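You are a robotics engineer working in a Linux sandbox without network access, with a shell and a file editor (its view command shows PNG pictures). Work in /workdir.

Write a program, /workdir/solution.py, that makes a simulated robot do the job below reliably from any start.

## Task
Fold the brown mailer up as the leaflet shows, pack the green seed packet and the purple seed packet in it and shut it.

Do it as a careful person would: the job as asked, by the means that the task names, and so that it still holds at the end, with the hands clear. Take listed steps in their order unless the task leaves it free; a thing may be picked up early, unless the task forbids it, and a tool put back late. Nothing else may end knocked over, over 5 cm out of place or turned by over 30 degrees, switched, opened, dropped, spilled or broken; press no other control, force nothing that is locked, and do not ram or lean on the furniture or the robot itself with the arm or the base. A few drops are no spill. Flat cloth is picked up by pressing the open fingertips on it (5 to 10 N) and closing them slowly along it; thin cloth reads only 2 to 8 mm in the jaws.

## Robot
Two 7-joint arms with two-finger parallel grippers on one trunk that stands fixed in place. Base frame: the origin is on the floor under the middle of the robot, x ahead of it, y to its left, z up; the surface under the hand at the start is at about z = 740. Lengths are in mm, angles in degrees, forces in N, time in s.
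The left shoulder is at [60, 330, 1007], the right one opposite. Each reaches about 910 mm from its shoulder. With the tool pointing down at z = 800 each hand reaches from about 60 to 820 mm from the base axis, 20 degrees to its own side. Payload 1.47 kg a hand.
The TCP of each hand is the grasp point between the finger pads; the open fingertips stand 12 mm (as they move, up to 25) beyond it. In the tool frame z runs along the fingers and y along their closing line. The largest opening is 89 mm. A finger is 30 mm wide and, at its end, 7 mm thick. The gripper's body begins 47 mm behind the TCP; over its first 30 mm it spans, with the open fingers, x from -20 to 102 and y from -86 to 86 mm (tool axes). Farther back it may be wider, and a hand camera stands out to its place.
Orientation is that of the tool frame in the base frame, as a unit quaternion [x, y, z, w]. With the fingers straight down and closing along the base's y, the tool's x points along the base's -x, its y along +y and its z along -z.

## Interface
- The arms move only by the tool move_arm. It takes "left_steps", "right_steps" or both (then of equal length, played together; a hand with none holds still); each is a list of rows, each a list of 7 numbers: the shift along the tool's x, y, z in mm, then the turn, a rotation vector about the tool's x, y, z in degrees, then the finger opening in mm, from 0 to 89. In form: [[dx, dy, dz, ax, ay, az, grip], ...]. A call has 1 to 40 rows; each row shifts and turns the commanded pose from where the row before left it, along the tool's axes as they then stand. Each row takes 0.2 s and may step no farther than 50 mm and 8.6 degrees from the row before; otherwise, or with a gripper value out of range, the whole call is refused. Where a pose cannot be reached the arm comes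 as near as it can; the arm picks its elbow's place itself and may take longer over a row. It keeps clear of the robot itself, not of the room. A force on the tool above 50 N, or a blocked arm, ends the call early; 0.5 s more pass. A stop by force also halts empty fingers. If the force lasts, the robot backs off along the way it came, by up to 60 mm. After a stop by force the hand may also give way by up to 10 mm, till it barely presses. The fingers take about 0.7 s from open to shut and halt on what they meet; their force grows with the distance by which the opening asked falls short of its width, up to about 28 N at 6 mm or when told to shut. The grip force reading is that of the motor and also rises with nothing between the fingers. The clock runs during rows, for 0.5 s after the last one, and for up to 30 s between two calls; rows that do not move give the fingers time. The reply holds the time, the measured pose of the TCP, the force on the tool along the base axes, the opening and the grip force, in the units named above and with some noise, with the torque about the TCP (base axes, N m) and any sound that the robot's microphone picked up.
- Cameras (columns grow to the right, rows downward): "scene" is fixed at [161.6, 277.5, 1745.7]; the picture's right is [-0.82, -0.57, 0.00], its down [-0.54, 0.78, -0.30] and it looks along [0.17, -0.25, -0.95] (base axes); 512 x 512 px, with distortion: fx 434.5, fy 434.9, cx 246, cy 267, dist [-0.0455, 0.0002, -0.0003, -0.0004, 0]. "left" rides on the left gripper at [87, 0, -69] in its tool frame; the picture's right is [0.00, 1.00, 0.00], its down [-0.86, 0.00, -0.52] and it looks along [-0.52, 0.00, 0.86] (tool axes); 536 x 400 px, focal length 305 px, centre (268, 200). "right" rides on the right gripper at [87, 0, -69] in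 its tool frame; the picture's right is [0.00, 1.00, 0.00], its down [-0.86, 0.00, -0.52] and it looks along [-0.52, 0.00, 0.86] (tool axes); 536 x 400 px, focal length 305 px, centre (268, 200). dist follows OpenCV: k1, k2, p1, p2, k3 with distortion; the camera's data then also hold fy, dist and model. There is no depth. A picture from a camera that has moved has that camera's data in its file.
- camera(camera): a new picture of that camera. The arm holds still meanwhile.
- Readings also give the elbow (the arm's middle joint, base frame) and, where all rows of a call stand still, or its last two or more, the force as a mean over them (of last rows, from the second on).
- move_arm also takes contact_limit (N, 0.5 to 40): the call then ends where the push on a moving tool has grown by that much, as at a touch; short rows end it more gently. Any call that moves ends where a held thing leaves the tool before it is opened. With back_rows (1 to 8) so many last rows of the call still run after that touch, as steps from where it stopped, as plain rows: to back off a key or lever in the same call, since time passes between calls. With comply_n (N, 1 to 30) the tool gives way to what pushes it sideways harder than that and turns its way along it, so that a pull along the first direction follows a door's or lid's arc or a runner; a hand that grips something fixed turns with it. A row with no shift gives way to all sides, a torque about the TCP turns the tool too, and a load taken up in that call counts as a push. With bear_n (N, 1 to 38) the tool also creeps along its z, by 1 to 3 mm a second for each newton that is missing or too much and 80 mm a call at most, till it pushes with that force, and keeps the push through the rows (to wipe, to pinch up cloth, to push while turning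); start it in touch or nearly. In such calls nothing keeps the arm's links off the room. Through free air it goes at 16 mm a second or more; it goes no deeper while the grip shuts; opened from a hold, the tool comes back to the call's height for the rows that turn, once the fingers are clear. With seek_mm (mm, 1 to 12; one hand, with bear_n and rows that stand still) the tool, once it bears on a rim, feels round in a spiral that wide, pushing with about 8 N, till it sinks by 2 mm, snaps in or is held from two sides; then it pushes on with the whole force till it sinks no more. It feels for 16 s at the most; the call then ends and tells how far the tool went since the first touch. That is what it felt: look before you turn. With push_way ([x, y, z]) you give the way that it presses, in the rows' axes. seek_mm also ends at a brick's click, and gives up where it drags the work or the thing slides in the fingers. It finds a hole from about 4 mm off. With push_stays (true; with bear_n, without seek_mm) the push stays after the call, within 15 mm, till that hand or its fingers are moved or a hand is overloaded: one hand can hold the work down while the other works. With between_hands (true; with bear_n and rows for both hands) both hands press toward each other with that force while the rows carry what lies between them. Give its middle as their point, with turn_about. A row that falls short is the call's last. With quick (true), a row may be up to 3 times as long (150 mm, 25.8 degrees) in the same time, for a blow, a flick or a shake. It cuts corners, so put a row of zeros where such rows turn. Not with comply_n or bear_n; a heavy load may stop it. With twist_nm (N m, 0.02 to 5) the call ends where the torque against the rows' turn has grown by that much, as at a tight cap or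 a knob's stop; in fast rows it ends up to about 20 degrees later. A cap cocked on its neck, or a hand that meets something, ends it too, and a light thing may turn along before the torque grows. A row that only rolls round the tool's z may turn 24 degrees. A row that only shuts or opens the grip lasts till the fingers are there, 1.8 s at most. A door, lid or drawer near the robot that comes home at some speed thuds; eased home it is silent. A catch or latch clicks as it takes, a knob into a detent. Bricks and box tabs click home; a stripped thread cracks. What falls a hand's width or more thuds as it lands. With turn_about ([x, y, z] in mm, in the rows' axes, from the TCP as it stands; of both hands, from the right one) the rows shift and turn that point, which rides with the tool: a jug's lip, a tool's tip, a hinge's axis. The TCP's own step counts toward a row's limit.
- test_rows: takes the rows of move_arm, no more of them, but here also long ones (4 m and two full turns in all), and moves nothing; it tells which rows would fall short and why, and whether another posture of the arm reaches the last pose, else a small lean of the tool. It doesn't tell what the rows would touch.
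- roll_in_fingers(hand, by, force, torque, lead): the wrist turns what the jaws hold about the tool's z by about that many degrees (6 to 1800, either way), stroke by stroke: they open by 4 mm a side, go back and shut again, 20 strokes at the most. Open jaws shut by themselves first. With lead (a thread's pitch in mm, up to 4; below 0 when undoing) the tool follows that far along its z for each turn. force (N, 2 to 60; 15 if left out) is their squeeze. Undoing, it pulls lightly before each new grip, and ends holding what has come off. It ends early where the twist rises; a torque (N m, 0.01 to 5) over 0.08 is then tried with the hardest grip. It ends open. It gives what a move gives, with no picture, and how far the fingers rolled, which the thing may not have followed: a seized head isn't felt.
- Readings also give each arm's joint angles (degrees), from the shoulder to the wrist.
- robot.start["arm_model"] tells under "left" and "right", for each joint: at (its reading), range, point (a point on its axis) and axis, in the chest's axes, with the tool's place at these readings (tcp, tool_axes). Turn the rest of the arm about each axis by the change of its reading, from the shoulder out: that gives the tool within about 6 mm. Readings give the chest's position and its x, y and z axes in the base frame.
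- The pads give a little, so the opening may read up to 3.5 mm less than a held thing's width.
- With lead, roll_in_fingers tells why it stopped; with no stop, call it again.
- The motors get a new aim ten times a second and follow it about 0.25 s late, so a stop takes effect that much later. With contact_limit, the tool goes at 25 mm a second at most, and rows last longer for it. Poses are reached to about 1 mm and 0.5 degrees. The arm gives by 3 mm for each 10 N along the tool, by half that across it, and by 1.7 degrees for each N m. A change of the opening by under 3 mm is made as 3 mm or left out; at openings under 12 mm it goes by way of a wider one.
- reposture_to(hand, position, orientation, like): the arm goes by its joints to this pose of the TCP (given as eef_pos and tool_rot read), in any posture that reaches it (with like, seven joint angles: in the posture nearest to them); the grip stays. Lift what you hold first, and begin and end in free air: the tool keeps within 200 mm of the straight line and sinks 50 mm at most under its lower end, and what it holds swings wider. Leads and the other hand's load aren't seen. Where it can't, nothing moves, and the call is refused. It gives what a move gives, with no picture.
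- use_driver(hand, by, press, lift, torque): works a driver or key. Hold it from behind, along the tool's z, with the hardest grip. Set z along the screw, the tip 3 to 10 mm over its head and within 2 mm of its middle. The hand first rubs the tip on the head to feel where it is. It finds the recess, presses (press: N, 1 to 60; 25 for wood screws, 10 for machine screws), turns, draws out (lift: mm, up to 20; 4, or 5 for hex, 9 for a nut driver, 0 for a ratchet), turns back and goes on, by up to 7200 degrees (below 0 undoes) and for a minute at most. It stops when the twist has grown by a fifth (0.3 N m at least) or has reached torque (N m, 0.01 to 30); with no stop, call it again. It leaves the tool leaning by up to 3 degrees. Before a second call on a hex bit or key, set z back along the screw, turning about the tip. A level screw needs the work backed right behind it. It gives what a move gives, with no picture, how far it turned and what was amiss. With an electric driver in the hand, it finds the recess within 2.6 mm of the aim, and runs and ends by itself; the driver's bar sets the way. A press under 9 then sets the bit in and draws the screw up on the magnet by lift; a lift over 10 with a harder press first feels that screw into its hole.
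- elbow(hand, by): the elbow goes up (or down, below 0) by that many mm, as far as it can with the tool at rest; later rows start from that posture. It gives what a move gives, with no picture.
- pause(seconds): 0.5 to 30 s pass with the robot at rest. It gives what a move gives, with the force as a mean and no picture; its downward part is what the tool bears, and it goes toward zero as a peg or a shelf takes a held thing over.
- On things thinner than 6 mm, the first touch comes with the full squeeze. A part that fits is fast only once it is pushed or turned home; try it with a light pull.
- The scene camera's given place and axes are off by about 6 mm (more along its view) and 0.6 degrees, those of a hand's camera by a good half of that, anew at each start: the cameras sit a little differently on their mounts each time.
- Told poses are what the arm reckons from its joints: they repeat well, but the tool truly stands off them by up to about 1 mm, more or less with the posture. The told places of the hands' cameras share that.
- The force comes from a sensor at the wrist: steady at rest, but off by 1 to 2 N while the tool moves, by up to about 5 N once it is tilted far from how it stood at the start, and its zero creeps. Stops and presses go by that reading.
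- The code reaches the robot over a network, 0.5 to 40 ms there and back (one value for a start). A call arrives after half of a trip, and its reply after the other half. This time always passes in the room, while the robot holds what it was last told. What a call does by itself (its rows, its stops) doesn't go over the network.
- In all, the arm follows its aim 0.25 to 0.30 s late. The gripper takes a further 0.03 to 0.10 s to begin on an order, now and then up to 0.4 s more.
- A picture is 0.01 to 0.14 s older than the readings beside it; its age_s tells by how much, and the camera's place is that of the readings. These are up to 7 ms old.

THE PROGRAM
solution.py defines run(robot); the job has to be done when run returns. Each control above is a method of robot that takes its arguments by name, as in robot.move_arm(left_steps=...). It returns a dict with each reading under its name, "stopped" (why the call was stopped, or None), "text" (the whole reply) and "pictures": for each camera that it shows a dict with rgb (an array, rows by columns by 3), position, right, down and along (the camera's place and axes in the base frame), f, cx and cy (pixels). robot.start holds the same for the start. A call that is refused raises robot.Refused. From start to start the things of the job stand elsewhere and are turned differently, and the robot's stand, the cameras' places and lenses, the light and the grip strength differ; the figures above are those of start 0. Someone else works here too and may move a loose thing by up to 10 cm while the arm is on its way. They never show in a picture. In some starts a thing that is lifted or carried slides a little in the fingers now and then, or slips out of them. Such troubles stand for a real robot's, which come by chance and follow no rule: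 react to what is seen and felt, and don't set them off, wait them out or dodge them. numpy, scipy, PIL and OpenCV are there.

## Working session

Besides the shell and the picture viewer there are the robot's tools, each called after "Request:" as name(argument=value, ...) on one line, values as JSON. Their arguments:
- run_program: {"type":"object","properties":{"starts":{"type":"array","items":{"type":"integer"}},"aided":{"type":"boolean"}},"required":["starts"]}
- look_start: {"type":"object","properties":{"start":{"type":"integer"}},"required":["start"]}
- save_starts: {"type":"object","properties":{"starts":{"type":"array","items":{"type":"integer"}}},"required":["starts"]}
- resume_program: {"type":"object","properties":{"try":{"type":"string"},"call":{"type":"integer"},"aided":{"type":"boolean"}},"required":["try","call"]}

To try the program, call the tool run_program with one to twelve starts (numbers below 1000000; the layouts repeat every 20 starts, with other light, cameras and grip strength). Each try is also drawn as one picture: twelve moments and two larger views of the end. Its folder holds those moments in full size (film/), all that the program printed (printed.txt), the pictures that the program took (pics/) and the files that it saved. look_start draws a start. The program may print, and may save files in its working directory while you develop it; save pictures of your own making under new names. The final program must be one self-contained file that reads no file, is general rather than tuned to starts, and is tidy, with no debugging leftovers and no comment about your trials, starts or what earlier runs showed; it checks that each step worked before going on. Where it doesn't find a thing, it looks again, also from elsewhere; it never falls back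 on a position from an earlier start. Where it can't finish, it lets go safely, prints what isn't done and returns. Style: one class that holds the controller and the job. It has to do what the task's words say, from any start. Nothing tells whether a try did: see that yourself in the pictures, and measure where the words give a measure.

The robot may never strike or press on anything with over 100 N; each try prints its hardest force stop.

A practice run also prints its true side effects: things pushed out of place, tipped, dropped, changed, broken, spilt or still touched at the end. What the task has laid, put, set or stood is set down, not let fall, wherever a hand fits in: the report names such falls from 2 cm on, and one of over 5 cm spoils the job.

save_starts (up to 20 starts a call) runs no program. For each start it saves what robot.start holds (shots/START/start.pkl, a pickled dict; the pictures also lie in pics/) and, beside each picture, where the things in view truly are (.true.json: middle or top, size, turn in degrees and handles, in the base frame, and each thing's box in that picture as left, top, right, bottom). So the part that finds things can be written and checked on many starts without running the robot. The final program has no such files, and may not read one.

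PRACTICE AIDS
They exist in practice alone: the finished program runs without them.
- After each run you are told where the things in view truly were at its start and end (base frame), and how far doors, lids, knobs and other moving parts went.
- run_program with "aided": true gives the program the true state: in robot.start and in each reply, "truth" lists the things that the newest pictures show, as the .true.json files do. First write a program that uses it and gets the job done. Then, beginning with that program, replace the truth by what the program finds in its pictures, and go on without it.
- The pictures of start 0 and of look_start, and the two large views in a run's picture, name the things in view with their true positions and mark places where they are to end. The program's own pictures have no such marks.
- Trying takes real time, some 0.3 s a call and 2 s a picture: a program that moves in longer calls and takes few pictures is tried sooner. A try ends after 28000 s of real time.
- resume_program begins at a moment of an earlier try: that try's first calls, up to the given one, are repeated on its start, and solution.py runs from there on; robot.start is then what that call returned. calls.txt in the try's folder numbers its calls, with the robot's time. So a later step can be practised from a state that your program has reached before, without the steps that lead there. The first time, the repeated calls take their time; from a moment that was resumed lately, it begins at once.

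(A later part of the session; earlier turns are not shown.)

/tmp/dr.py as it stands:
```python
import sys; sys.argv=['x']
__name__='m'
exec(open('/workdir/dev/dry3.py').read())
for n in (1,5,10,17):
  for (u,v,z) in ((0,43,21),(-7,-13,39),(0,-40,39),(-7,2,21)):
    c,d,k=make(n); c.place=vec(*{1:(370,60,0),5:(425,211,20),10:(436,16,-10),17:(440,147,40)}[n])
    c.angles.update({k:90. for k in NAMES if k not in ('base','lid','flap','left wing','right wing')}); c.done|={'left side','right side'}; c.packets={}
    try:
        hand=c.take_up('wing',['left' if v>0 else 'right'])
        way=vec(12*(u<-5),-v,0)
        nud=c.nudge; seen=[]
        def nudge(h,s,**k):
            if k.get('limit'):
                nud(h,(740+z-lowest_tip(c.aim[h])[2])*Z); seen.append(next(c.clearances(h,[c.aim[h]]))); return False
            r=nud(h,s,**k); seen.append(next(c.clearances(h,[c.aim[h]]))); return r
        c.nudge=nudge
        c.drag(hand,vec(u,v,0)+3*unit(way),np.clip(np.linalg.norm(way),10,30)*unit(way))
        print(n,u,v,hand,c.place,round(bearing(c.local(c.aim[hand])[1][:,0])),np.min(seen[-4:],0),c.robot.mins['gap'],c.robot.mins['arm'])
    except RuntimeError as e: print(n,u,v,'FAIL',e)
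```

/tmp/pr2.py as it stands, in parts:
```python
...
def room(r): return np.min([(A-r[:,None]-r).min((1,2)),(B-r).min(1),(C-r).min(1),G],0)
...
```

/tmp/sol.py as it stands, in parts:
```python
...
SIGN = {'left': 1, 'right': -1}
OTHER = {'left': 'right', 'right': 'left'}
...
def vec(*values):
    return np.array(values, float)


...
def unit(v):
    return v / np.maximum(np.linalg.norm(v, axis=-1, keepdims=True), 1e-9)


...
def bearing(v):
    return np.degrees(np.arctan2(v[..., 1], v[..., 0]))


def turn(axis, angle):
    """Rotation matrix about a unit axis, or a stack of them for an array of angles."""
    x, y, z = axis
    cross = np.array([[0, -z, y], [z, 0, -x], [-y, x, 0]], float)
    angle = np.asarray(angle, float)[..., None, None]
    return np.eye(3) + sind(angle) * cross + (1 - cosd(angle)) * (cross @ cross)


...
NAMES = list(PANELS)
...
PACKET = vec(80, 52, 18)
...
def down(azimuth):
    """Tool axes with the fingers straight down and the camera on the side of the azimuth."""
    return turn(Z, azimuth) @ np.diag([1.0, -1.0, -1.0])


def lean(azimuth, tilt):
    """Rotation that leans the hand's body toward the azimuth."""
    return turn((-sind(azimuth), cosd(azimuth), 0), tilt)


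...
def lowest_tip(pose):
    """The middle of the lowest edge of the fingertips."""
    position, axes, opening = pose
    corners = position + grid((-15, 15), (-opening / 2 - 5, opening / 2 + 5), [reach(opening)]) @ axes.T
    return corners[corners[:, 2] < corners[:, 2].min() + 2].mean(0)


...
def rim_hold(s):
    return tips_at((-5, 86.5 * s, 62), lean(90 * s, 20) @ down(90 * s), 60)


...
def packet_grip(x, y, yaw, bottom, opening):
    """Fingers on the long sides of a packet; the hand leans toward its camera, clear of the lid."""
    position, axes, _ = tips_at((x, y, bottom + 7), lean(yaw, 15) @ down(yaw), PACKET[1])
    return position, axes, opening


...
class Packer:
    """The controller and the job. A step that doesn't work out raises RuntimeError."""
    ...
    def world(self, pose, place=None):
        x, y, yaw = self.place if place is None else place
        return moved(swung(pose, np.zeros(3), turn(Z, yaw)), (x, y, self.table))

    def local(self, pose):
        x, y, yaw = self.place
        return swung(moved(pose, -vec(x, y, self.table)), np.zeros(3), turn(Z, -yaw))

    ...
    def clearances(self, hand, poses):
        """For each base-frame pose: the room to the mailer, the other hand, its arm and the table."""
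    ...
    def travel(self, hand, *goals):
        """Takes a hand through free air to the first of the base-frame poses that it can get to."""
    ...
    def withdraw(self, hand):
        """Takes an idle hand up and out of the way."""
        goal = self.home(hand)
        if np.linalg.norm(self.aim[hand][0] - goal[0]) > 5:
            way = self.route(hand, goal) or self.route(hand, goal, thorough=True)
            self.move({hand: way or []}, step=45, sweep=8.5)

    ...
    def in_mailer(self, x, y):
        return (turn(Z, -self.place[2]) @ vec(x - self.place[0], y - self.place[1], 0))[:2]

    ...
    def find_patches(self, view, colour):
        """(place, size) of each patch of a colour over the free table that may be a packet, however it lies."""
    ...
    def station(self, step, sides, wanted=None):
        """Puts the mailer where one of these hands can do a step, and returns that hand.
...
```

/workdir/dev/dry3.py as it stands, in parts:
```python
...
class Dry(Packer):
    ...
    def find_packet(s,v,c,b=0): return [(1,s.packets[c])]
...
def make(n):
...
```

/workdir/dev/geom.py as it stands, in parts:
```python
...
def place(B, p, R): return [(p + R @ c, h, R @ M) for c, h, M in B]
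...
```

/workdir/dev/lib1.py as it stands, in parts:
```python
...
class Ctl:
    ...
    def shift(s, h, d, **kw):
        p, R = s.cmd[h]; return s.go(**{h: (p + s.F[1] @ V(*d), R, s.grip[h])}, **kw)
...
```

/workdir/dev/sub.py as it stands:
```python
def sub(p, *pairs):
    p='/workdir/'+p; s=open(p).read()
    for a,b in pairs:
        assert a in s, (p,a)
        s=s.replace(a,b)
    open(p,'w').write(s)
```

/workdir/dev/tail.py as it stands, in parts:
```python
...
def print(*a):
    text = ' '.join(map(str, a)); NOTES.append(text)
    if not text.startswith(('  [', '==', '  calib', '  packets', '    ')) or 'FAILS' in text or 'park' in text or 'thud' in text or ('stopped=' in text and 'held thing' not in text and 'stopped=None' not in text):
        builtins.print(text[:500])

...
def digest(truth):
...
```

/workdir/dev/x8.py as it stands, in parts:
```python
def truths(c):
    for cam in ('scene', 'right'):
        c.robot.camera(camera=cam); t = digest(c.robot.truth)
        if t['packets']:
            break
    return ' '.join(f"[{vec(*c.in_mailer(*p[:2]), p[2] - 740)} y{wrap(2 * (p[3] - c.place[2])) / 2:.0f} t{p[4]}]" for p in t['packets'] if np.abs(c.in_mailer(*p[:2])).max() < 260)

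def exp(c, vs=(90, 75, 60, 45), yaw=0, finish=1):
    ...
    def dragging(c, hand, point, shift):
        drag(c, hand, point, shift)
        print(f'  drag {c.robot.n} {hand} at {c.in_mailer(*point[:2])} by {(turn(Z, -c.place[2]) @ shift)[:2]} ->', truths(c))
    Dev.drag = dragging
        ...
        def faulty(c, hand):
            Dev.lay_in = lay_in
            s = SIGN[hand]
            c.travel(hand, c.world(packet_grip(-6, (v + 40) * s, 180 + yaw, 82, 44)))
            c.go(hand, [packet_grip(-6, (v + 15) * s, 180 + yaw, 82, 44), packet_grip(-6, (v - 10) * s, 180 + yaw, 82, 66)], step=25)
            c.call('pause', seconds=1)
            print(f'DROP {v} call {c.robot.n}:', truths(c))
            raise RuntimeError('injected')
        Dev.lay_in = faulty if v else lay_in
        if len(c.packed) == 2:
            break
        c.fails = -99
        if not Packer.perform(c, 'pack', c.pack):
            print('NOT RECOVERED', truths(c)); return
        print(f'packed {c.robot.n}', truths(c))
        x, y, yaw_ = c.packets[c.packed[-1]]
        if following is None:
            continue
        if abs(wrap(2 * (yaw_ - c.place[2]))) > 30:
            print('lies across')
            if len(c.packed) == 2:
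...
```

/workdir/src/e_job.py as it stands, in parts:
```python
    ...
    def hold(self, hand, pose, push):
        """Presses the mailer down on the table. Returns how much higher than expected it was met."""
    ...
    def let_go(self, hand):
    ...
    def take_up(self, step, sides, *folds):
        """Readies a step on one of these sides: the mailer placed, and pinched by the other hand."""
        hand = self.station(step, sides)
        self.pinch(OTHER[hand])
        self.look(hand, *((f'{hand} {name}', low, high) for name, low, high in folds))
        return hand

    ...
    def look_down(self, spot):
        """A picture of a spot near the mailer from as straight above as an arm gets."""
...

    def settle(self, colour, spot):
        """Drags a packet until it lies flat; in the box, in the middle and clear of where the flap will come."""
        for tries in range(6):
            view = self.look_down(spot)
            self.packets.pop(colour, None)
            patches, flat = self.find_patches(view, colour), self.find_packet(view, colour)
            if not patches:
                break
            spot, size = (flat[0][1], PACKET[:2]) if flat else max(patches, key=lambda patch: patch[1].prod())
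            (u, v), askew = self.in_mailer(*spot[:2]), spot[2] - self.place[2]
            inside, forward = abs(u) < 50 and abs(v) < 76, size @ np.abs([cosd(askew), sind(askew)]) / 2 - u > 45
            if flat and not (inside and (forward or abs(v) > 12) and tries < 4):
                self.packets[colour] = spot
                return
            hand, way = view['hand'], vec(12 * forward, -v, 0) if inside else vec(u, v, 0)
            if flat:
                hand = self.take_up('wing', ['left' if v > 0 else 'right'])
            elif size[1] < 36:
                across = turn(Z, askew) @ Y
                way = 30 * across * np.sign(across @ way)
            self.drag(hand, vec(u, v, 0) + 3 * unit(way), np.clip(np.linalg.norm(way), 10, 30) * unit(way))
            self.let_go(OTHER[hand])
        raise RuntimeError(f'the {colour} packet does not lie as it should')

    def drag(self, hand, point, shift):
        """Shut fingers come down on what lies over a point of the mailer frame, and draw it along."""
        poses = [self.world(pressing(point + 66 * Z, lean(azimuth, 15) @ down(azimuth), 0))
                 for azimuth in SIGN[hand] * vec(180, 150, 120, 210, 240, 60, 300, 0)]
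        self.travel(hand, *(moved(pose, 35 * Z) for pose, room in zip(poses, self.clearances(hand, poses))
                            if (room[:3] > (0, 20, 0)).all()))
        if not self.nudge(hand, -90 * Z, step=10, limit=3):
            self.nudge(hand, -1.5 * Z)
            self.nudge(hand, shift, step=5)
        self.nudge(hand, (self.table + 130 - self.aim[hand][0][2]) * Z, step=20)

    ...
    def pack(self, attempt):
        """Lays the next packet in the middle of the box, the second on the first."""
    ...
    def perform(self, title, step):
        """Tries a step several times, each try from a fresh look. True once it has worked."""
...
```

```bash
cd /workdir && python - <<'EOF'
exec(open('/workdir/dev/sub.py').read())
sub('src/e_job.py',("""                hand = self.take_up('wing', ['left' if v > 0 else 'right'])
""","""                hand = self.station('lid', ['left' if v > 0 else 'right'])
                self.let_go(hand)
                self.withdraw(hand)
                self.hold(OTHER[hand], rim_hold(-SIGN[hand]), 15)
"""),
("""lean(azimuth, 15) @ down(azimuth), 0))
                 for azimuth in SIGN[hand] * vec(180, 150, 120, 210, 240, 60, 300, 0)]""","""lean(azimuth, 20) @ down(azimuth), 0))
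                 for azimuth in SIGN[hand] * vec(150, 125, 180, 210, 240, 60, 300, 0)]"""),
("(room[:3] > (0, 20, 0)).all()","(room[:3] > (0, 5, 12)).all()"))
sub('/tmp/dr.py',("hand=c.take_up('wing',['left' if v>0 else 'right'])","hand=c.station('lid',['left' if v>0 else 'right']); c.let_go(hand); c.withdraw(hand); c.hold(OTHER[hand],rim_hold(-SIGN[hand]),15); c.nudge(OTHER[hand],8*Z)"))
EOF
OMP_NUM_THREADS=1 python /tmp/dr.py 2>&1 | tail -40
```

```text
   IK left -6 19 [  28.9    2.     0.   158.4  -41.3   -0.6 -139.8] ['call', 'move', 'go', 'nudge']
   IK left -6 2 [  28.4    2.5    0.   158.1  -43.7   -0.8 -137.8] ['call', 'move', 'go', 'nudge']
   IK left -5 1 [  29.1    2.9    0.   157.4  -44.3   -0.4 -136.5] ['call', 'move', 'go', 'nudge']
   IK left -4 1 [  31.4    4.1    0.   155.4  -45.3    0.6 -133.5] ['call', 'move', 'go', 'nudge']
   IK left -1 12 [  35.6    0.9    0.   155.9  -30.4    3.8 -144.4] ['call', 'move', 'go', 'nudge']
1 0 43 left [370.  60.   0.] 150 [    6.3   -14.9 -1000.     21.3] (-17, 'call<drag') (6, 'call<drag')
1 -7 -13 FAIL the right hand finds no free way
1 0 -40 right [370.  60.   0.] -150 [ 11.2 -15.    7.6  39.3] (-16, 'call<drag') (8, 'call<drag')
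1 -7 2 FAIL the left hand finds no free way
   IK left 1 18 [ 20.3  -1.8   0.  159.6  60.5   5.7 105.8] ['call', 'move', 'go', 'nudge']
   IK left 1 1 [ 20.5  -1.4   0.  159.3  61.9   5.6 104.6] ['call', 'move', 'go', 'nudge']
   IK left 0 1 [ 22.6  -0.1   0.  158.1  60.5   4.8 107.9] ['call', 'move', 'go', 'nudge']
   IK left -1 1 [ 24.5   1.3   0.  156.8  58.6   4.2 111.6] ['call', 'move', 'go', 'nudge']
   IK left 1 12 [ 22.2  -3.2   0.  159.1  44.    6.3 124.1] ['call', 'move', 'go', 'nudge']
5 0 43 left [425. 211.  20.] 125 [    5.6    -4.2 -1000.     21.3] (-8, 'call<drag') (20, 'call<drag')
5 -7 -13 FAIL the right hand finds no free way
5 0 -40 right [425. 211.  20.] -125 [ 3.5 -5.  20.2 39.3] (-9, 'call<drag') (19, 'call<drag')
5 -7 2 FAIL the left hand finds no free way
   IK left -2 5 [ 37.6  13.1   0.  143.7  14.7   3.3 163. ] ['call', 'move', 'go', 'nudge']
   IK left -2 0 [ 37.7  13.4   0.  143.7  15.3   3.  162.6] ['call', 'move', 'go', 'nudge']
   IK left -2 2 [ 38.   13.7   0.  143.4  13.3   3.1 164.8] ['call', 'move', 'go', 'nudge']
   IK left -2 2 [ 38.8  14.5   0.  142.2   7.4   3.3 171.4] ['call', 'move', 'go', 'nudge']
   IK left -2 1 [ 38.9   6.9   0.  140.9   1.8  12.2 177.3] ['call', 'move', 'go', 'nudge']
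   IK left -3 0 [ 38.9   2.1   0.  139.9   1.3  18.1 177.7] ['call', 'move', 'go', 'nudge']
10 0 43 left [436.  16. -10.] 150 [    6.3   -14.9 -1000.     21.3] (-17, 'call<drag') (6, 'call<drag')
10 -7 -13 FAIL the right hand finds no free way
10 0 -40 right [436.  16. -10.] -150 [ 11.2 -15.    7.5  39.3] (-16, 'call<drag') (7, 'call<drag')
10 -7 2 FAIL the left hand finds no free way
17 0 43 left [440. 147.  40.] 150 [  6.3 -14.9   5.7  21.3] (-17, 'call<drag') (6, 'call<drag')
17 -7 -13 FAIL the right hand finds no free way
17 0 -40 right [445. 145.  20.] -125 [ 3.5 -7.2 19.7 39.3] (-8, 'call<drag') (19, 'call<drag')
17 -7 2 FAIL the left hand finds no free wayTraceback (most recent call last):
  File "<stdin>", line 12, in <module>
  File "<string>", line 2, in sub
FileNotFoundError: [Errno 2] No such file or directory: '/workdir//tmp/dr.py'
```

```bash
cd /workdir && sed -i "s/hand=c.take_up('wing',\['left' if v>0 else 'right'\])/hand=c.station('lid',['left' if v>0 else 'right']); c.let_go(hand); c.withdraw(hand); c.hold(OTHER[hand],rim_hold(-SIGN[hand]),15); c.nudge(OTHER[hand],8*Z)/" /tmp/dr.py; OMP_NUM_THREADS=1 python /tmp/dr.py 2>&1 | tail -40
```

```text
1 0 43 left [490.  25.   0.] 125 [ 5.6 41.4 71.2 21.3] (22, 'call<let_go') (30, 'call<let_go')
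1 -7 -13 right [430.  55.  10.] -150 [ 4.8 16.3 49.5 39.3] (16, 'call<drag') (47, 'call<look<bring')
1 0 -40 right [430.  55.  10.] -125 [ 3.5 37.6 71.6 39.3] (31, 'call<look<bring') (47, 'call<look<bring')
1 -7 2 left [490.  25.   0.] 150 [ 7.3 17.9 46.8 21.3] (18, 'call<drag') (30, 'call<let_go')
5 0 43 left [535. 100.  10.] 125 [ 5.6 41.4 71.2 21.3] (22, 'call<let_go') (30, 'call<let_go')
5 -7 -13 right [400. 115.  20.] -125 [-0.6 27.9 62.7 39.3] (28, 'call<drag') (47, 'call<look<bring')
5 0 -40 right [400. 115.  20.] -125 [ 3.5 37.6 71.6 39.3] (31, 'call<look<bring') (47, 'call<look<bring')
5 -7 2 left [535. 100.  10.] 150 [ 7.3 17.9 46.8 21.3] (18, 'call<drag') (30, 'call<let_go')
10 0 43 left [445. -35. -10.] 125 [ 5.6 41.4 71.2 21.3] (31, 'call<look<bring') (47, 'call<look<bring')
10 -7 -13 right [430.  40.  10.] -150 [ 4.8 16.3 49.4 39.3] (16, 'call<drag') (47, 'call<look<bring')
10 0 -40 right [430.  40.  10.] -125 [ 3.5 37.6 71.5 39.3] (31, 'call<look<bring') (47, 'call<look<bring')
10 -7 2 left [445. -35. -10.] 125 [-2.3 29.3 60.7 21.3] (29, 'call<drag') (47, 'call<look<bring')
17 0 43 left [535. 100.  10.] 125 [ 5.6 41.4 71.2 21.3] (22, 'call<let_go') (30, 'call<let_go')
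17 -7 -13 right [400. 115.  20.] -125 [-0.6 27.9 62.6 39.3] (28, 'call<drag') (47, 'call<look<bring')
17 0 -40 right [400. 115.  20.] -125 [ 3.5 37.6 71.5 39.3] (31, 'call<look<bring') (47, 'call<look<bring')
17 -7 2 left [535. 100.  10.] 150 [ 7.3 17.9 46.7 21.3] (18, 'call<drag') (30, 'call<let_go')
```

```bash
cd /workdir && python - <<'EOF'
exec(open('/workdir/dev/sub.py').read())
sub('dev/x8.py',("at {c.in_mailer(*point[:2])} by {(turn(Z, -c.place[2]) @ shift)[:2]} ->', truths(c))","at {point[:2]} by {shift[:2]} ->', truths(c), digest(c.robot.truth)['place'], c.place)"),
("            c.travel(hand, c.world(packet_grip(-6, (v + 40) * s, 180 + yaw, 82, 44)))\n","            c.travel(hand, *(c.world(packet_grip(-6, (v + d) * s, 180 + yaw, 82, 44)) for d in (40, 20, 60)))\n"))
EOF
python dev/mk3.py 079_start230 466 x8 "vs=(48,None,42)"
```

```text
(no output)
```

Request:
resume_program(try="079_start230", call=466, aided=true)

```text
start 230: the program ran to its end; ended at 1715 s after 697 calls; force stops 0; side effects: none; picture: runs/083_start230/film.png
truly, at the start (base frame, mm): brown mailer middle [436.0, 16.0, 741.0], turned -103.0 degrees; seed packet middle [452.0, -254.0, 749.0], turned 145.0 degrees; brown mailer inside top [440.0, 15.0, 743.0], turned -103.0 degrees; seed packet middle [622.0, -222.0, 749.0], turned 75.0 degrees; drive brush middle [536.0, -373.0, 769.0], turned -90.0 degrees; short brush middle [520.0, -441.0, 769.0], turned -90.0 degrees; roller rest middle [520.0, -406.0, 747.0], turned -90.0 degrees; bearing keeper middle [409.0, -556.0, 758.0], turned 0.0 degrees; brown mailer front wall middle [359.0, 34.0, 741.0], turned to 0.0 degrees (shut 90.0, open 0.0); brown mailer right inner wall middle [396.0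, -155.0, 741.0], turned to -0.0 degrees (shut 90.0, open 0.0); brown mailer left front ear middle [382.0, 128.0, 741.0], turned to -0.0 degrees (shut 90.0, open 0.0); bearing keeper middle [357.0, -556.0, 758.0], turned 0.0 degrees; brown mailer left outer wall middle [461.0, 122.0, 741.0], turned to -0.0 degrees (shut 90.0, open 0.0); brown mailer left wall top middle [468.0, 155.0, 741.0], turned to -0.0 degrees (shut 90.0, open 0.0); brown mailer right wall top middle [403.0, -123.0, 741.0], turned to -0.0 degrees (shut 90.0, open 0.0); brown mailer right front ear middle [338.0, -60.0, 741.0], turned to -0.0 degrees (shut 90.0, open 0.0)
truly, at the end (base frame, mm): brown mailer middle [543.0, 142.0, 741.0], turned -98.0 degrees; seed packet middle [541.0, 145.0, 752.0], turned 81.0 degrees; brown mailer inside top [547.0, 142.0, 743.0], turned -98.0 degrees; seed packet middle [533.0, 106.0, 764.0], turned -99.0 degrees; brown mailer tuck flap middle [595.0, 135.0, 924.0], turned to -0.0 degrees (shut 90.0, open 0.0); brown mailer lid middle [593.0, 135.0, 850.0], turned to -1.0 degrees (shut 90.0, open 0.0); brown mailer right lid wing middle [580.0, 47.0, 850.0], turned to 0.9 degrees (shut 90.0, open 0.0); brown mailer right wall top middle [532.0, 68.0, 803.0], turned to 87.4 degrees (shut 90.0, open 0.0); brown mailer left lid wing middle [606.0, 223.0, 850.0], turned to -1.4 degrees (shut 90.0, open 0.0); brown mailer right inner wall middle [533.0, 72.0, 773.0], turned to 91.9 degrees (shut 90.0, open 0.0); brown mailer right outer wall middle [531.0, 65.0, 772.0], turned to 89.5 degrees (shut 90.0, open 0.0); brown mailer left wall top middle [553.0, 217.0, 802.0], turned to 93.5 degrees (shut 90.0, open 0.0); brown mailer front wall middle [494.0, 149.0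, 772.0], turned to 90.6 degrees (shut 90.0, open 0.0); brown mailer back wall middle [591.0, 135.0, 772.0], turned to 89.6 degrees (shut 90.0, open 0.0); brown mailer left inner wall middle [553.0, 213.0, 772.0], turned to 85.9 degrees (shut 90.0, open 0.0); brown mailer left outer wall middle [554.0, 220.0, 772.0], turned to 89.6 degrees (shut 90.0, open 0.0)
truly, parts that move: brown mailer front wall turns from 90 (shut) to 0 (open) degrees: 0 at the start, 0 to 91.3 on the way, 90.6 at the end; brown mailer right inner wall turns from 90 (shut) to 0 (open) degrees: -0 at the start, -0 to 91.9 on the way, 91.9 at the end; brown mailer left front ear turns from 90 (shut) to 0 (open) degrees: -0 at the start, -0 to 89.4 on the way, 89.4 at the end; brown mailer left outer wall turns from 90 (shut) to 0 (open) degrees: -0 at the start, -0 to 89.6 on the way, 89.6 at the end; brown mailer left wall top turns from 90 (shut) to 0 (open) degrees: -0 at the start, -0 to 93.7 on the way, 93.5 at the end; brown mailer right wall top turns from 90 (shut) to 0 (open) degrees: -0 at the start, -0 to 92.9 on the way, 87.4 at the end; brown mailer right front ear turns from 90 (shut) to 0 (open) degrees: -0 at the start, -0 to 89.4 on the way, 89.4 at the end; brown mailer right outer wall turns from 90 (shut) to 0 (open) degrees: 89.5 at the start, 89.5 to 90 on the way, 89.5 at the end
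t at [ -3.1 -32.1] by [ 9.8 28.4] -> [[-1.8 -1.6 12. ] y-2 t180] [[ -2.2 -40.7  24. ] y-1 t150] [553.  -7.  50.] [554.8  -7.6  50.9]
  drag 880 right at [ -3.  -31.9] by [ 0. 30.] -> [[-1.5 -1.8 12. ] y-2 t180] [[ -1.1 -41.6  24. ] y-1 t150] [553.  -7.  50.] [553.5  -7.7  50.6]
  drag 893 right at [ -3.  -31.9] by [ 0. 30.] -> [[-2.8 -0.3 12. ] y-1 t180] [[ -2.4 -40.1  24. ] y-0 t151] [551.  -7.  50.] [553.6  -7.7  50.5]
  drag 906 right at [ -3.2 -31.8] by [ 0. 30.] -> [[-1.5 -1.8 12. ] y-1 t180] [[ -0.6 -41.6  24. ] y0 t151] [551.  -7.  50.] [551.6  -7.7  49.8]
  drag 919 right at [ -3.1 -31.7] by [ 0. 30.] -> [[-1.5 -0.6 12. ] y-1 t180] [[  0.1 -41.1  24. ] y-1 t151] [550.  -6.  50.] [551.5  -7.5  49.8]
  drag 932 right at [ -2.3 -31.9] by [ 0. 30.] -> [[-1.9 -0.7 12. ] y-1 t180] [[ -0.1 -39.9  24. ] y-1 t150] [550.  -6.  49.] [550.7  -7.1  49.7]
pack: the purple packet does not lie as it should
  drag 985 right at [ -2.2 -30.8] by [ 0. 30.] -> [[-1.5 -1.3 12. ] y-1 t180] [[  0.1 -41.9  23. ] y0 t152] [550.  -6.  49.] [550.   -7.   49.7]
  drag 998 right at [ -2.  -31.7] by [ 0. 30.] -> [[-1.9 -0.6 12. ] y-1 t180] [[ -0.6 -37.5  25. ] y-4 t150] [549.  -6.  49.] [549.8  -7.2  49.6]
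  drag 1011 right at [ -1.9 -29.6] by [ 0. 30.] -> [[-0.8 -0.9 12. ] y-1 t180] [[ -0.5 -41.3  23. ] y-1 t152] [549.  -6.  49.] [548.9  -6.8  49.6]
  drag 1024 right at [ -2.5 -31.5] by [ 0. 30.] -> [[-2.3  0.1 12. ] y-0 t180] [[ -0.2 -36.2  25. ] y-0 t146] [548.  -6.  49.] [548.6  -6.3  49.5]
  drag 1081 right at [ -0.8 -25. ] by [ 0. 28.] -> [[ 6.6  2.5 12. ] y-9 t180] [[ -2.4 -35.5  24. ] y-9 t150] [500.  28.   1.] [492.9  24.4  10.5]
  drag 1105 right at [-10.6 -36.7] by [ 8.7 28.7] -> [[ 8.8 29.5 12. ] y-5 t180] [[ 3.6 -9.4 24. ] y-5 t150] [510.  57.  -3.] [501.1  27.3   1.9]
  drag 1118 right at [ -3.9 -33.1] by [ 9.5 28.5] -> [[ 7.3 17.  12. ] y-1 t180] [[  4.8 -22.2  24. ] y-1 t150] [519.  71.  -3.] [510.1  54.3  -2.2]
  drag 1133 left at [ -5.3 -37.6] by [ 8.5 28.8] -> [[ 8.8 31.4 12. ] y-3 t180] [[ 3.8 -7.9 24. ] y-3 t150] [531. 101.  -6.] [519.6  70.1  -2.9]
  drag 1146 left at [ 2.3 -8.6] by [ 0.  11.6] -> [[ 7.1 45.3 12. ] y-3 t180] [[ 3.   6.1 24. ] y-3 t150] [531. 113.  -6.] [519.6  70.1  -2.9]
  drag 1159 left at [ -6.8 -38.6] by [ 8.3 28.8] -> [[ 6.1 33.2 12. ] y-3 t180] [[ 2.  -6.4 24. ] y-3 t151] [543. 142.  -8.] [531.6 112.5  -5.7]
pack: the purple packet does not lie as it should
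NOT RECOVERED [[ 6.1 33.2 12. ] y-3 t180] [[ 2.  -6.4 24. ] y-3 t151]
GAVE UP
```

```bash
cd /workdir && grep -v '^  \[\|^    ' runs/083_start230/notes.txt | cut -c1-200 | head -40; ls runs/083_start230/pics | tail -5; grep -n "drag" runs/083_start230/log.txt | sed -n 1,30p | cut -c1-220
```

```text
== 7 exp call 466 t=0 cpu=0
DROP 48 call 495: [[-2.  -7.9 12. ] y-2 t180] [[ -33.2 -229.7    9. ] y-45 t0]
pack: injected
packed 517 [[ 0.3 -8.6 12. ] y-2 t180] [[ -32.5 -229.8    9. ] y-45 t0]
DROP 42 call 569: [[-2.2 -8.2 12. ] y-2 t180] [[ -6.8 -52.5  29. ] y5 t90]
pack: injected
  drag 631 right at [ -8.  -47.9] by [-0.6 30. ] -> [[-0.4 -7.9 12. ] y-2 t180] [[ -4.5 -40.9  30. ] y1 t116] [554.  -7.  51.] [554.1  -7.7  51. ]
  drag 644 right at [ -7.5 -32.1] by [ 0.1 30. ] -> [[-0.6 -7.5 12. ] y-2 t180] [[ -4.8 -41.9  26. ] y-2 t143] [554.  -7.  51.] [554.6  -7.8  50.8]
  drag 657 right at [ -5.9 -32.1] by [ 9.7 28.4] -> [[-0.5 -6.2 12. ] y-2 t180] [[ -4.9 -42.   25. ] y0 t146] [554.  -7.  51.] [554.5  -7.7  50.8]
  drag 670 right at [ -5.4 -32.3] by [ 9.7 28.4] -> [[-1.  -5.5 12. ] y-2 t180] [[ -4.7 -42.   25. ] y0 t145] [554.  -7.  51.] [554.4  -7.8  50.8]
  drag 683 right at [ -5.2 -32.4] by [ 9.7 28.4] -> [[-0.4 -5.1 12. ] y-2 t180] [[ -4.8 -42.3  25. ] y0 t148] [554.  -7.  51.] [554.3  -7.5  50.8]
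  drag 696 right at [ -5.2 -32. ] by [ 9.8 28.4] -> [[-0.9 -4.1 12. ] y-2 t180] [[ -4.  -41.4  25. ] y-1 t149] [554.  -7.  51.] [554.4  -7.7  50.8]
pack: the purple packet does not lie as it should
  drag 749 right at [ -5.9 -32.1] by [ 9.8 28.4] -> [[-1.3 -3.7 12. ] y-2 t180] [[ -3.1 -41.2  25. ] y0 t149] [554.  -7.  51.] [555.   -7.7  51. ]
  drag 762 right at [ -3.5 -31.8] by [ 9.8 28.3] -> [[-1. -4. 12.] y-2 t180] [[ -2.7 -41.5  24. ] y0 t150] [554.  -7.  51.] [554.5  -7.7  50.9]
  drag 775 right at [ -3.9 -32.1] by [ 9.8 28.4] -> [[-1.1 -4.1 12. ] y-2 t180] [[ -2.7 -41.6  24. ] y0 t150] [554.  -7.  51.] [554.5  -7.6  50.8]
  drag 788 right at [ -3.3 -32.3] by [ 9.7 28.4] -> [[-1.6 -3.1 12. ] y-2 t180] [[ -1.3 -41.5  24. ] y0 t149] [554.  -7.  51.] [554.6  -7.8  50.8]
  drag 801 right at [ -3.  -32.3] by [ 0. 30.] -> [[-1.5 -3.  12. ] y-2 t180] [[ -2.6 -41.3  24. ] y0 t150] [554.  -7.  51.] [554.6  -7.9  50.8]
  drag 814 right at [ -3.4 -32. ] by [ 9.8 28.4] -> [[-0.8 -2.7 12. ] y-2 t180] [[ -2.6 -41.6  24. ] y0 t150] [554.  -7.  51.] [554.4  -7.7  50.8]
pack: the purple packet does not lie as it should
  drag 867 right at [ -3.1 -32.1] by [ 9.8 28.4] -> [[-1.8 -1.6 12. ] y-2 t180] [[ -2.2 -40.7  24. ] y-1 t150] [553.  -7.  50.] [554.8  -7.6  50.9]
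  drag 880 right at [ -3.  -31.9] by [ 0. 30.] -> [[-1.5 -1.8 12. ] y-2 t180] [[ -1.1 -41.6  24. ] y-1 t150] [553.  -7.  50.] [553.5  -7.7  50.6]
  drag 893 right at [ -3.  -31.9] by [ 0. 30.] -> [[-2.8 -0.3 12. ] y-1 t180] [[ -2.4 -40.1  24. ] y-0 t151] [551.  -7.  50.] [553.6  -7.7  50.5]
  drag 906 right at [ -3.2 -31.8] by [ 0. 30.] -> [[-1.5 -1.8 12. ] y-1 t180] [[ -0.6 -41.6  24. ] y0 t151] [551.  -7.  50.] [551.6  -7.7  49.8]
  drag 919 right at [ -3.1 -31.7] by [ 0. 30.] -> [[-1.5 -0.6 12. ] y-1 t180] [[  0.1 -41.1  24. ] y-1 t151] [550.  -6.  50.] [551.5  -7.5  49.8]
  drag 932 right at [ -2.3 -31.9] by [ 0. 30.] -> [[-1.9 -0.7 12. ] y-1 t180] [[ -0.1 -39.9  24. ] y-1 t150] [550.  -6.  49.] [550.7  -7.1  49.7]
pack: the purple packet does not lie as it should
  drag 985 right at [ -2.2 -30.8] by [ 0. 30.] -> [[-1.5 -1.3 12. ] y-1 t180] [[  0.1 -41.9  23. ] y0 t152] [550.  -6.  49.] [550.   -7.   49.7]
  drag 998 right at [ -2.  -31.7] by [ 0. 30.] -> [[-1.9 -0.6 12. ] y-1 t180] [[ -0.6 -37.5  25. ] y-4 t150] [549.  -6.  49.] [549.8  -7.2  49.6]
  drag 1011 right at [ -1.9 -29.6] by [ 0. 30.] -> [[-0.8 -0.9 12. ] y-1 t180] [[ -0.5 -41.3  23. ] y-1 t152] [549.  -6.  49.] [548.9  -6.8  49.6]
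  drag 1024 right at [ -2.5 -31.5] by [ 0. 30.] -> [[-2.3  0.1 12. ] y-0 t180] [[ -0.2 -36.2  25. ] y-0 t146] [548.  -6.  49.] [548.6  -6.3  49.5]
  drag 1081 right at [ -0.8 -25. ] by [ 0. 28.] -> [[ 6.6  2.5 12. ] y-9 t180] [[ -2.4 -35.5  24. ] y-9 t150] [500.  28.   1.] [492.9  24.4  10.5]
  drag 1105 right at [-10.6 -36.7] by [ 8.7 28.7] -> [[ 8.8 29.5 12. ] y-5 t180] [[ 3.6 -9.4 24. ] y-5 t150] [510.  57.  -3.] [501.1  27.3   1.9]
  drag 1118 right at [ -3.9 -33.1] by [ 9.5 28.5] -> [[ 7.3 17.  12. ] y-1 t180] [[  4.8 -22.2  24. ] y-1 t150] [519.  71.  -3.] [510.1  54.3  -2.2]
  drag 1133 left at [ -5.3 -37.6] by [ 8.5 28.8] -> [[ 8.8 31.4 12. ] y-3 t180] [[ 3.8 -7.9 24. ] y-3 t150] [531. 101.  -6.] [519.6  70.1  -2.9]
  drag 1146 left at [ 2.3 -8.6] by [ 0.  11.6] -> [[ 7.1 45.3 12. ] y-3 t180] [[ 3.   6.1 24. ] y-3 t150] [531. 113.  -6.] [519.6  70.1  -2.9]
  drag 1159 left at [ -6.8 -38.6] by [ 8.3 28.8] -> [[ 6.1 33.2 12. ] y-3 t180] [[ 2.  -6.4 24. ] y-3 t151] [543. 142.  -8.] [531.6 112.5  -5.7]
pack: the purple packet does not lie as it should
NOT RECOVERED [[ 6.1 33.2 12. ] y-3 t180] [[ 2.  -6.4 24. ] y-3 t151]
GAVE UP
983_right.png
990_scene.json
990_scene.png
996_right.json
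996_right.png
103:627 966s travel<drag<dragging l [ 329.6  420.  1069.7] w0.0 F[-0.1 -0.6 -0.6] | r [587.2 -37.9 868.5] w0.0 F[0.5 0.4 1. ]  
104:628 969s drag l [ 329.5  420.  1069.7] w0.0 F[-0.2 -0.5 -0.6] | r [587.4 -38.7 822.9] w0.0 F[ 0.1 -0.1  1.7] stopped in row 6 (right hand): the force on the tool changed by as much as was asked; the commanded pose no
105:629 970s drag l [ 329.5  420.  1069.7] w0.0 F[-0.1 -0.4 -0.5] | r [587.3 -38.5 822.8] w0.0 F[-0.3  0.4  2.8]  
106:630 971s drag l [ 329.5  420.  1069.7] w0.0 F[-0.1 -0.4 -0.5] | r [563.  -20.  821.7] w0.0 F[0.2 0.4 1.2]  
107:631 972s drag l [ 329.6  420.  1069.7] w0.0 F[-0.1 -0.5 -0.5] | r [563.4 -19.6 870.3] w0.0 F[-0.3  0.   0.8]  
111:640 985s travel<drag<dragging l [ 329.5  420.  1069.7] w0.0 F[-0.4 -0.5 -0.7] | r [575.7 -27.9 868.4] w0.0 F[0.1 0.3 1.4]  
112:641 987s drag l [ 329.5  420.  1069.7] w0.0 F[-0.3 -0.6 -0.7] | r [576.3 -27.6 825. ] w0.0 F[0.1 0.2 1.8] stopped in row 6 (right hand): the force on the tool changed by as much as was asked; the commanded pose now l
113:642 988s drag l [ 329.5  420.  1069.7] w0.0 F[-0.2 -0.5 -0.8] | r [576.4 -27.6 824.9] w0.0 F[-0.3  0.1  3.2]  
114:643 990s drag l [ 329.5  420.  1069.7] w0.0 F[-0.2 -0.6 -0.8] | r [552.5  -8.4 823.7] w0.0 F[0.1 0.2 1. ]  
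115:644 991s drag l [ 329.6  420.  1069.6] w0.0 F[-0.3 -0.5 -0.7] | r [552.5  -9.1 870.2] w0.0 F[0.1 0.1 0.9]  
119:653 1003s travel<drag<dragging l [ 329.6  420.  1069.7] w0.0 F[-0.1 -0.5 -0.5] | r [576.8 -26.7 868.9] w0.0 F[0.2 0.2 1. ]  
120:654 1007s drag l [ 329.4  420.  1069.7] w0.0 F[-0.3 -0.7 -0.7] | r [577.  -26.5 813.1] w0.0 F[0.3 0.1 1.3] stopped in row 7 (right hand): the force on the tool changed by as much as was asked; the commanded pose now 
121:655 1007s drag l [ 329.5  420.  1069.7] w0.0 F[-0.1 -0.6 -0.7] | r [577.  -26.  812.6] w0.0 F[-0.1  0.5  1.1]  
122:656 1009s drag l [ 329.6  420.  1069.7] w0.0 F[-0.1 -0.5 -0.8] | r [560.9  -1.1 812.6] w0.0 F[0.4 0.1 0.9]  
123:657 1010s drag l [ 329.5  420.  1069.7] w0.0 F[-0.2 -0.6 -0.7] | r [561.   -1.7 870.8] w0.0 F[0.3 0.2 0.9]  
127:666 1023s travel<drag<dragging l [ 329.6  420.  1069.7] w0.0 F[ 0.  -0.5 -0.7] | r [577.7 -26.1 869. ] w0.0 F[0.1 0.6 0.7]  
128:667 1026s drag l [ 329.5  420.  1069.7] w0.0 F[-0.1 -0.4 -0.7] | r [577.7 -26.4 811.7] w0.0 F[0.2 0.1 1.1] stopped in row 7 (right hand): the force on the tool changed by as much as was asked; the commanded pose now 
129:668 1027s drag l [ 329.5  420.  1069.7] w0.0 F[ 0.  -0.3 -0.6] | r [578.  -26.3 811.6] w0.0 F[0.4 0.2 2.6]  
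130:669 1029s drag l [ 329.5  420.  1069.7] w0.0 F[-0.1 -0.4 -0.7] | r [561.2  -1.1 809.9] w0.0 F[0.7 0.3 0.7]  
131:670 1030s drag l [ 329.6  420.  1069.6] w0.0 F[ 0.  -0.3 -0.6] | r [561.4  -1.  870.2] w0.0 F[0.4 0.4 1.1]  
135:679 1043s travel<drag<dragging l [ 329.6  420.  1069.7] w0.0 F[ 0.  -0.5 -0.5] | r [577.6 -26.7 869.4] w0.0 F[0.2 0.3 1. ]  
136:680 1046s drag l [ 329.5  420.  1069.7] w0.0 F[ 0.1 -0.5 -0.8] | r [577.6 -26.3 811.1] w0.0 F[0.5 0.2 1.1] stopped in row 7 (right hand): the force on the tool changed by as much as was asked; the commanded pose now 
137:681 1048s drag l [ 329.5  420.  1069.7] w0.0 F[ 0.1 -0.5 -0.7] | r [578.1 -26.3 810.5] w0.0 F[0.3 0.1 3.4]  
138:682 1050s drag l [ 329.5  420.  1069.7] w0.0 F[ 0.1 -0.4 -0.8] | r [561.   -1.5 808.6] w0.0 F[ 0.9 -0.1  1.1]  
139:683 1051s drag l [ 329.5  420.  1069.7] w0.0 F[-0.1 -0.5 -0.6] | r [561.   -1.1 869.5] w0.0 F[0.6 0.  0.5]  
143:692 1064s travel<drag<dragging l [ 329.5  420.  1069.7] w0.0 F[-0.2 -0.4 -0.9] | r [576.9 -26.9 868.5] w0.0 F[0.4 0.3 1.2]  
144:693 1067s drag l [ 329.5  420.  1069.7] w0.0 F[-0.2 -0.4 -0.9] | r [577.4 -26.9 809.9] w0.0 F[ 0.7 -0.4  1.3] stopped in row 7 (right hand): the force on the tool changed by as much as was asked; the commanded pose n
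145:694 1068s drag l [ 329.5  420.  1069.7] w0.0 F[-0.3 -0.5 -0.9] | r [577.7 -26.8 809.8] w0.0 F[0.7 0.  2.7]  
146:695 1070s drag l [ 329.5  420.  1069.7] w0.0 F[-0.2 -0.4 -0.9] | r [561.6  -0.7 808.8] w0.0 F[0.5 0.  0.9]  
147:696 1071s drag l [ 329.6  420.  1069.7] w0.0 F[-0.2 -0.5 -0.9] | r [560.9  -1.1 870. ] w0.0 F[0.4 0.5 1. ]  
```

```bash
cd /workdir && python - <<'EOF'
exec(open('/workdir/dev/sub.py').read())
s=open('src/e_job.py').read()
a=s.index('    def settle(self, colour, spot):'); b=s.index('    def drag(')
new='''    def settle(self, colour, spot):
        """Drags a packet until it lies flat; in the box, in the middle and clear of where the flap will come."""
        for tries in range(6):
            view = self.look_down(spot)
            self.packets.pop(colour, None)
            patches, flat = self.find_patches(view, colour), self.find_packet(view, colour)
            if not patches:
                break
            spot, size = (flat[0][1], PACKET[:2]) if flat else max(patches, key=lambda patch: patch[1].prod())
            (u, v), sides = self.in_mailer(*spot[:2]), turn(Z, spot[2] - self.place[2]).T[:2]
            inside, forward = abs(u) < 50 and abs(v) < 76, size @ np.abs(sides @ X) / 2 - u > 45
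            if flat and not (inside and (forward or abs(v) > 12) and tries < 4):
                self.packets[colour] = spot
                return
            hand, way = view['hand'], vec(12 * forward, -v, 0) if inside else vec(u, v, 0)
            if size[1] < 36:
                way = 30 * sides[1] * np.sign(sides[1] @ way)
            if inside:
                hand = self.station('lid', ['left' if v > 0 else 'right'])
                self.let_go(hand)
                self.withdraw(hand)
                self.hold(OTHER[hand], rim_hold(-SIGN[hand]), 15)
            to_edge = np.min(size / 2 / (np.abs(sides @ unit(way)) + 1e-6))
            self.drag(hand, vec(u, v, 0) + np.clip(to_edge - 8, 3, 20) * unit(way),
                      np.clip(np.linalg.norm(way), 10, 30) * unit(way))
            self.let_go(OTHER[hand])
        raise RuntimeError(f'the {colour} packet does not lie as it should')

'''
open('src/e_job.py','w').write(s[:a]+new+s[b:])
sub('dev/x8.py',("        if not Packer.perform(c, 'pack', c.pack):","        if not Packer.perform(c, 'pack', lambda attempt: c.pack(attempt) if attempt < 3 else 1 / 0):"))
EOF
cat > /tmp/dr.py <<'EOF'
import sys; sys.argv=['x']
__name__='m'
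exec(open('/workdir/dev/dry3.py').read())
for n in (1,5,):
  for (u,v,z) in ((0,43,21),(-7,-13,39),(0,-35,39),(-7,2,21)):
    c,d,k=make(n); c.place=vec(*{1:(370,60,0),5:(425,211,20),10:(436,16,-10),17:(440,147,40)}[n])
    c.angles.update({k:90. for k in NAMES if k not in ('base','lid','flap','left wing','right wing')}); c.done|={'left side','right side'}; c.packets={}
    try:
        hand=c.station('lid',['left' if v>0 else 'right']); c.let_go(hand); c.withdraw(hand); c.hold(OTHER[hand],rim_hold(-SIGN[hand]),15); c.nudge(OTHER[hand],8*Z)
        way=vec(12*(u<-5),-v,0)
        nud=c.nudge; seen=[]
        def nudge(h,s,**k):
            if k.get('limit'):
                nud(h,(740+z-lowest_tip(c.aim[h])[2])*Z); seen.append(next(c.clearances(h,[c.aim[h]]))); return False
            r=nud(h,s,**k); seen.append(next(c.clearances(h,[c.aim[h]]))); return r
        c.nudge=nudge
        c.drag(hand,vec(u,v,0)+18*unit(way),np.clip(np.linalg.norm(way),10,30)*unit(way))
        print(n,u,v,hand,c.place,round(bearing(c.local(c.aim[hand])[1][:,0])),np.min(seen[-4:],0),c.robot.mins['gap'],c.robot.mins['arm'])
    except RuntimeError as e: print(n,u,v,'FAIL',e)
EOF
OMP_NUM_THREADS=1 python /tmp/dr.py 2>&1 | tail -40
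```

```text
1 0 43 left [490.  25.   0.] 125 [ 6.6 27.9 56.3 21.3] (22, 'call<let_go') (30, 'call<let_go')
1 -7 -13 right [430.  55.  10.] -150 [ 0.2  7.3 38.5 39.3] (6, 'call<drag') (39, 'call<drag')
1 0 -35 right [430.  55.  10.] -150 [11.2  7.5 40.6 39.3] (6, 'call<drag') (41, 'call<drag')
1 -7 2 left [490.  25.   0.] 150 [-5.1 15.4 43.8 21.3] (15, 'call<drag') (30, 'call<let_go')
5 0 43 left [535. 100.  10.] 125 [ 6.6 27.9 56.3 21.3] (22, 'call<let_go') (30, 'call<let_go')
5 -7 -13 right [400. 115.  20.] -180 [ 0.3  1.4 17.5 39.3] (1, 'call<drag') (17, 'call<drag')
5 0 -35 right [400. 115.  20.] -125 [ 3.  18.4 52.5 39.3] (18, 'call<drag') (47, 'call<look<bring')
5 -7 2 left [535. 100.  10.] 150 [-5.1 15.4 43.8 21.3] (15, 'call<drag') (30, 'call<let_go')
```

```bash
cd /workdir && python - <<'EOF'
exec(open('/workdir/dev/sub.py').read())
sub('src/e_job.py',("""            to_edge = np.min(size / 2 / (np.abs(sides @ unit(way)) + 1e-6))
            self.drag(hand, vec(u, v, 0) + np.clip(to_edge - 8, 3, 20) * unit(way),
                      np.clip(np.linalg.norm(way), 10, 30) * unit(way))
""","""            lead = 3 if flat else np.clip(size[1] / 2 - 8, 3, 20)  # pressed at its raised edge, it comes level
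            self.drag(hand, vec(u, v, 0) + lead * unit(way), np.clip(np.linalg.norm(way), 10, 30) * unit(way))
"""))
EOF
python dev/mk3.py 079_start230 466 x8 "vs=(66,None,42)"
```

```text
(no output)
```

Request:
resume_program(try="079_start230", call=466, aided=true)

```text
start 230: the program ran to its end; ended at 1114 s after 264 calls; force stops 0; side effects: none; picture: runs/084_start230/film.png
truly, at the start (base frame, mm): brown mailer middle [436.0, 16.0, 741.0], turned -103.0 degrees; seed packet middle [452.0, -254.0, 749.0], turned 145.0 degrees; brown mailer inside top [440.0, 15.0, 743.0], turned -103.0 degrees; seed packet middle [622.0, -222.0, 749.0], turned 75.0 degrees; drive brush middle [536.0, -373.0, 769.0], turned -90.0 degrees; short brush middle [520.0, -441.0, 769.0], turned -90.0 degrees; roller rest middle [520.0, -406.0, 747.0], turned -90.0 degrees; bearing keeper middle [409.0, -556.0, 758.0], turned 0.0 degrees; brown mailer front wall middle [359.0, 34.0, 741.0], turned to 0.0 degrees (shut 90.0, open 0.0); brown mailer right inner wall middle [396.0, -155.0, 741.0], turned to -0.0 degrees (shut 90.0, open 0.0); brown mailer left front ear middle [382.0, 128.0, 741.0], turned to -0.0 degrees (shut 90.0, open 0.0); bearing keeper middle [357.0, -556.0, 758.0], turned 0.0 degrees; brown mailer left outer wall middle [461.0, 122.0, 741.0], turned to -0.0 degrees (shut 90.0, open 0.0); brown mailer left wall top middle [468.0, 155.0, 741.0], turned to -0.0 degrees (shut 90.0, open 0.0); brown mailer right wall top middle [403.0, -123.0, 741.0], turned to -0.0 degrees (shut 90.0, open 0.0); brown mailer right front ear middle [338.0, -60.0, 741.0], turned to -0.0 degrees (shut 90.0, open 0.0)
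truly, at the end (base frame, mm): brown mailer middle [505.0, 56.0, 741.0], turned -30.0 degrees; seed packet middle [503.0, 56.0, 752.0], turned -30.0 degrees; brown mailer inside top [507.0, 59.0, 743.0], turned -30.0 degrees; seed packet middle [548.0, 20.0, 812.0], turned 150.0 degrees; brown mailer tuck flap middle [530.0, 98.0, 924.0], turned to -0.0 degrees (shut 90.0, open 0.0); brown mailer right lid wing middle [607.0, 53.0, 850.0], turned to 1.0 degrees (shut 90.0, open 0.0); brown mailer right wall top middle [571.0, 18.0, 802.0], turned to 92.8 degrees (shut 90.0, open 0.0); brown mailer lid middle [530.0, 98.0, 850.0], turned to 0.8 degrees (shut 90.0, open 0.0); brown mailer left lid wing middle [453.0, 142.0, 850.0], turned to 0.9 degrees (shut 90.0, open 0.0); brown mailer right inner wall middle [567.0, 20.0, 773.0], turned to 86.5 degrees (shut 90.0, open 0.0); brown mailer right outer wall middle [573.0, 16.0, 772.0], turned to 89.6 degrees (shut 90.0, open 0.0); brown mailer front wall middle [481.0, 13.0, 772.0], turned to 90.3 degrees (shut 90.0, open 0.0); brown mailer left wall top middle [440.0, 93.0, 802.0], turned to 93.7 degrees (shut 90.0, open 0.0); brown mailer back wall middle [530.0, 98.0, 772.0], turned to 89.6 degrees (shut 90.0, open 0.0); brown mailer left inner wall middle [444.0, 91.0, 772.0], turned to 85.6 degrees (shut 90.0, open 0.0); brown mailer left outer wall middle [437.0, 95.0, 772.0], turned to 89.6 degrees (shut 90.0, open 0.0)
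truly, parts that move: brown mailer front wall turns from 90 (shut) to 0 (open) degrees: 0 at the start, 0 to 90.5 on the way, 90.3 at the end; brown mailer right inner wall turns from 90 (shut) to 0 (open) degrees: -0 at the start, -0 to 86.5 on the way, 86.5 at the end; brown mailer left front ear turns from 90 (shut) to 0 (open) degrees: -0 at the start, -0 to 89.4 on the way, 89.4 at the end; brown mailer left outer wall turns from 90 (shut) to 0 (open) degrees: -0 at the start, -0 to 89.6 on the way, 89.6 at the end; brown mailer left wall top turns from 90 (shut) to 0 (open) degrees: -0 at the start, -0 to 93.7 on the way, 93.7 at the end; brown mailer right wall top turns from 90 (shut) to 0 (open) degrees: -0 at the start, -0 to 92.9 on the way, 92.8 at the end; brown mailer right front ear turns from 90 (shut) to 0 (open) degrees: -0 at the start, -0 to 89.4 on the way, 89.4 at the end; brown mailer right outer wall turns from 90 (shut) to 0 (open) degrees: 89.5 at the start, 89.5 to 89.6 on the way, 89.6 at the end
== 7 exp call 466 t=0 cpu=0
pack: the packet slipped out of the fingers
DROP 66 call 550: [[   3.  -123.8    9. ] y1 t180] [[-122.2 -193.6    9. ] y-65 t0]
pack: injected
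packed 633 [[-1.7  2.1 12. ] y-0 t180] [[-183.7 -239.3    9. ] y-75 t0]
pack: the packet slipped out of the fingers
DROP 42 call 691: [[-0.9  2.5 12. ] y-0 t180] [[ -9.2 -55.4  72. ] y-0 t2]
pack: injected
pack: the right hand met something in its way
Traceback (most recent call last):
  File "solution.py", line 2378, in job
    if not self.perform(title, step):
           ~~~~~~~~~~~~^^^^^^^^^^^^^
  File "solution.py", line 2462, in <lambda>
    c.perform = lambda title, step: step(0)
                                    ~~~~^^^
  File "solution.py", line 2460, in step
    exp(c, **{'vs': (66, None, 42)})
    ~~~^^^^^^^^^^^^^^^^^^^^^^^^^^^^^
  File "solution.py", line 2433, in exp
    if not Packer.perform(c, 'pack', lambda attempt: c.pack(attempt) if attempt < 3 else 1 / 0):
           ~~~~~~~~~~~~~~^^^^^^^^^^^^^^^^^^^^^^^^^^^^^^^^^^^^^^^^^^^^^^^^^^^^^^^^^^^^^^^^^^^^^^
  File "solution.py", line 2158, in perform
    step(attempt)
    ~~~~^^^^^^^^^
  File "solution.py", line 2433, in <lambda>
    if not Packer.perform(c, 'pack', lambda attempt: c.pack(attempt) if attempt < 3 else 1 / 0):
                                                                                         ~~^~~
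ZeroDivisionError: division by zero
```

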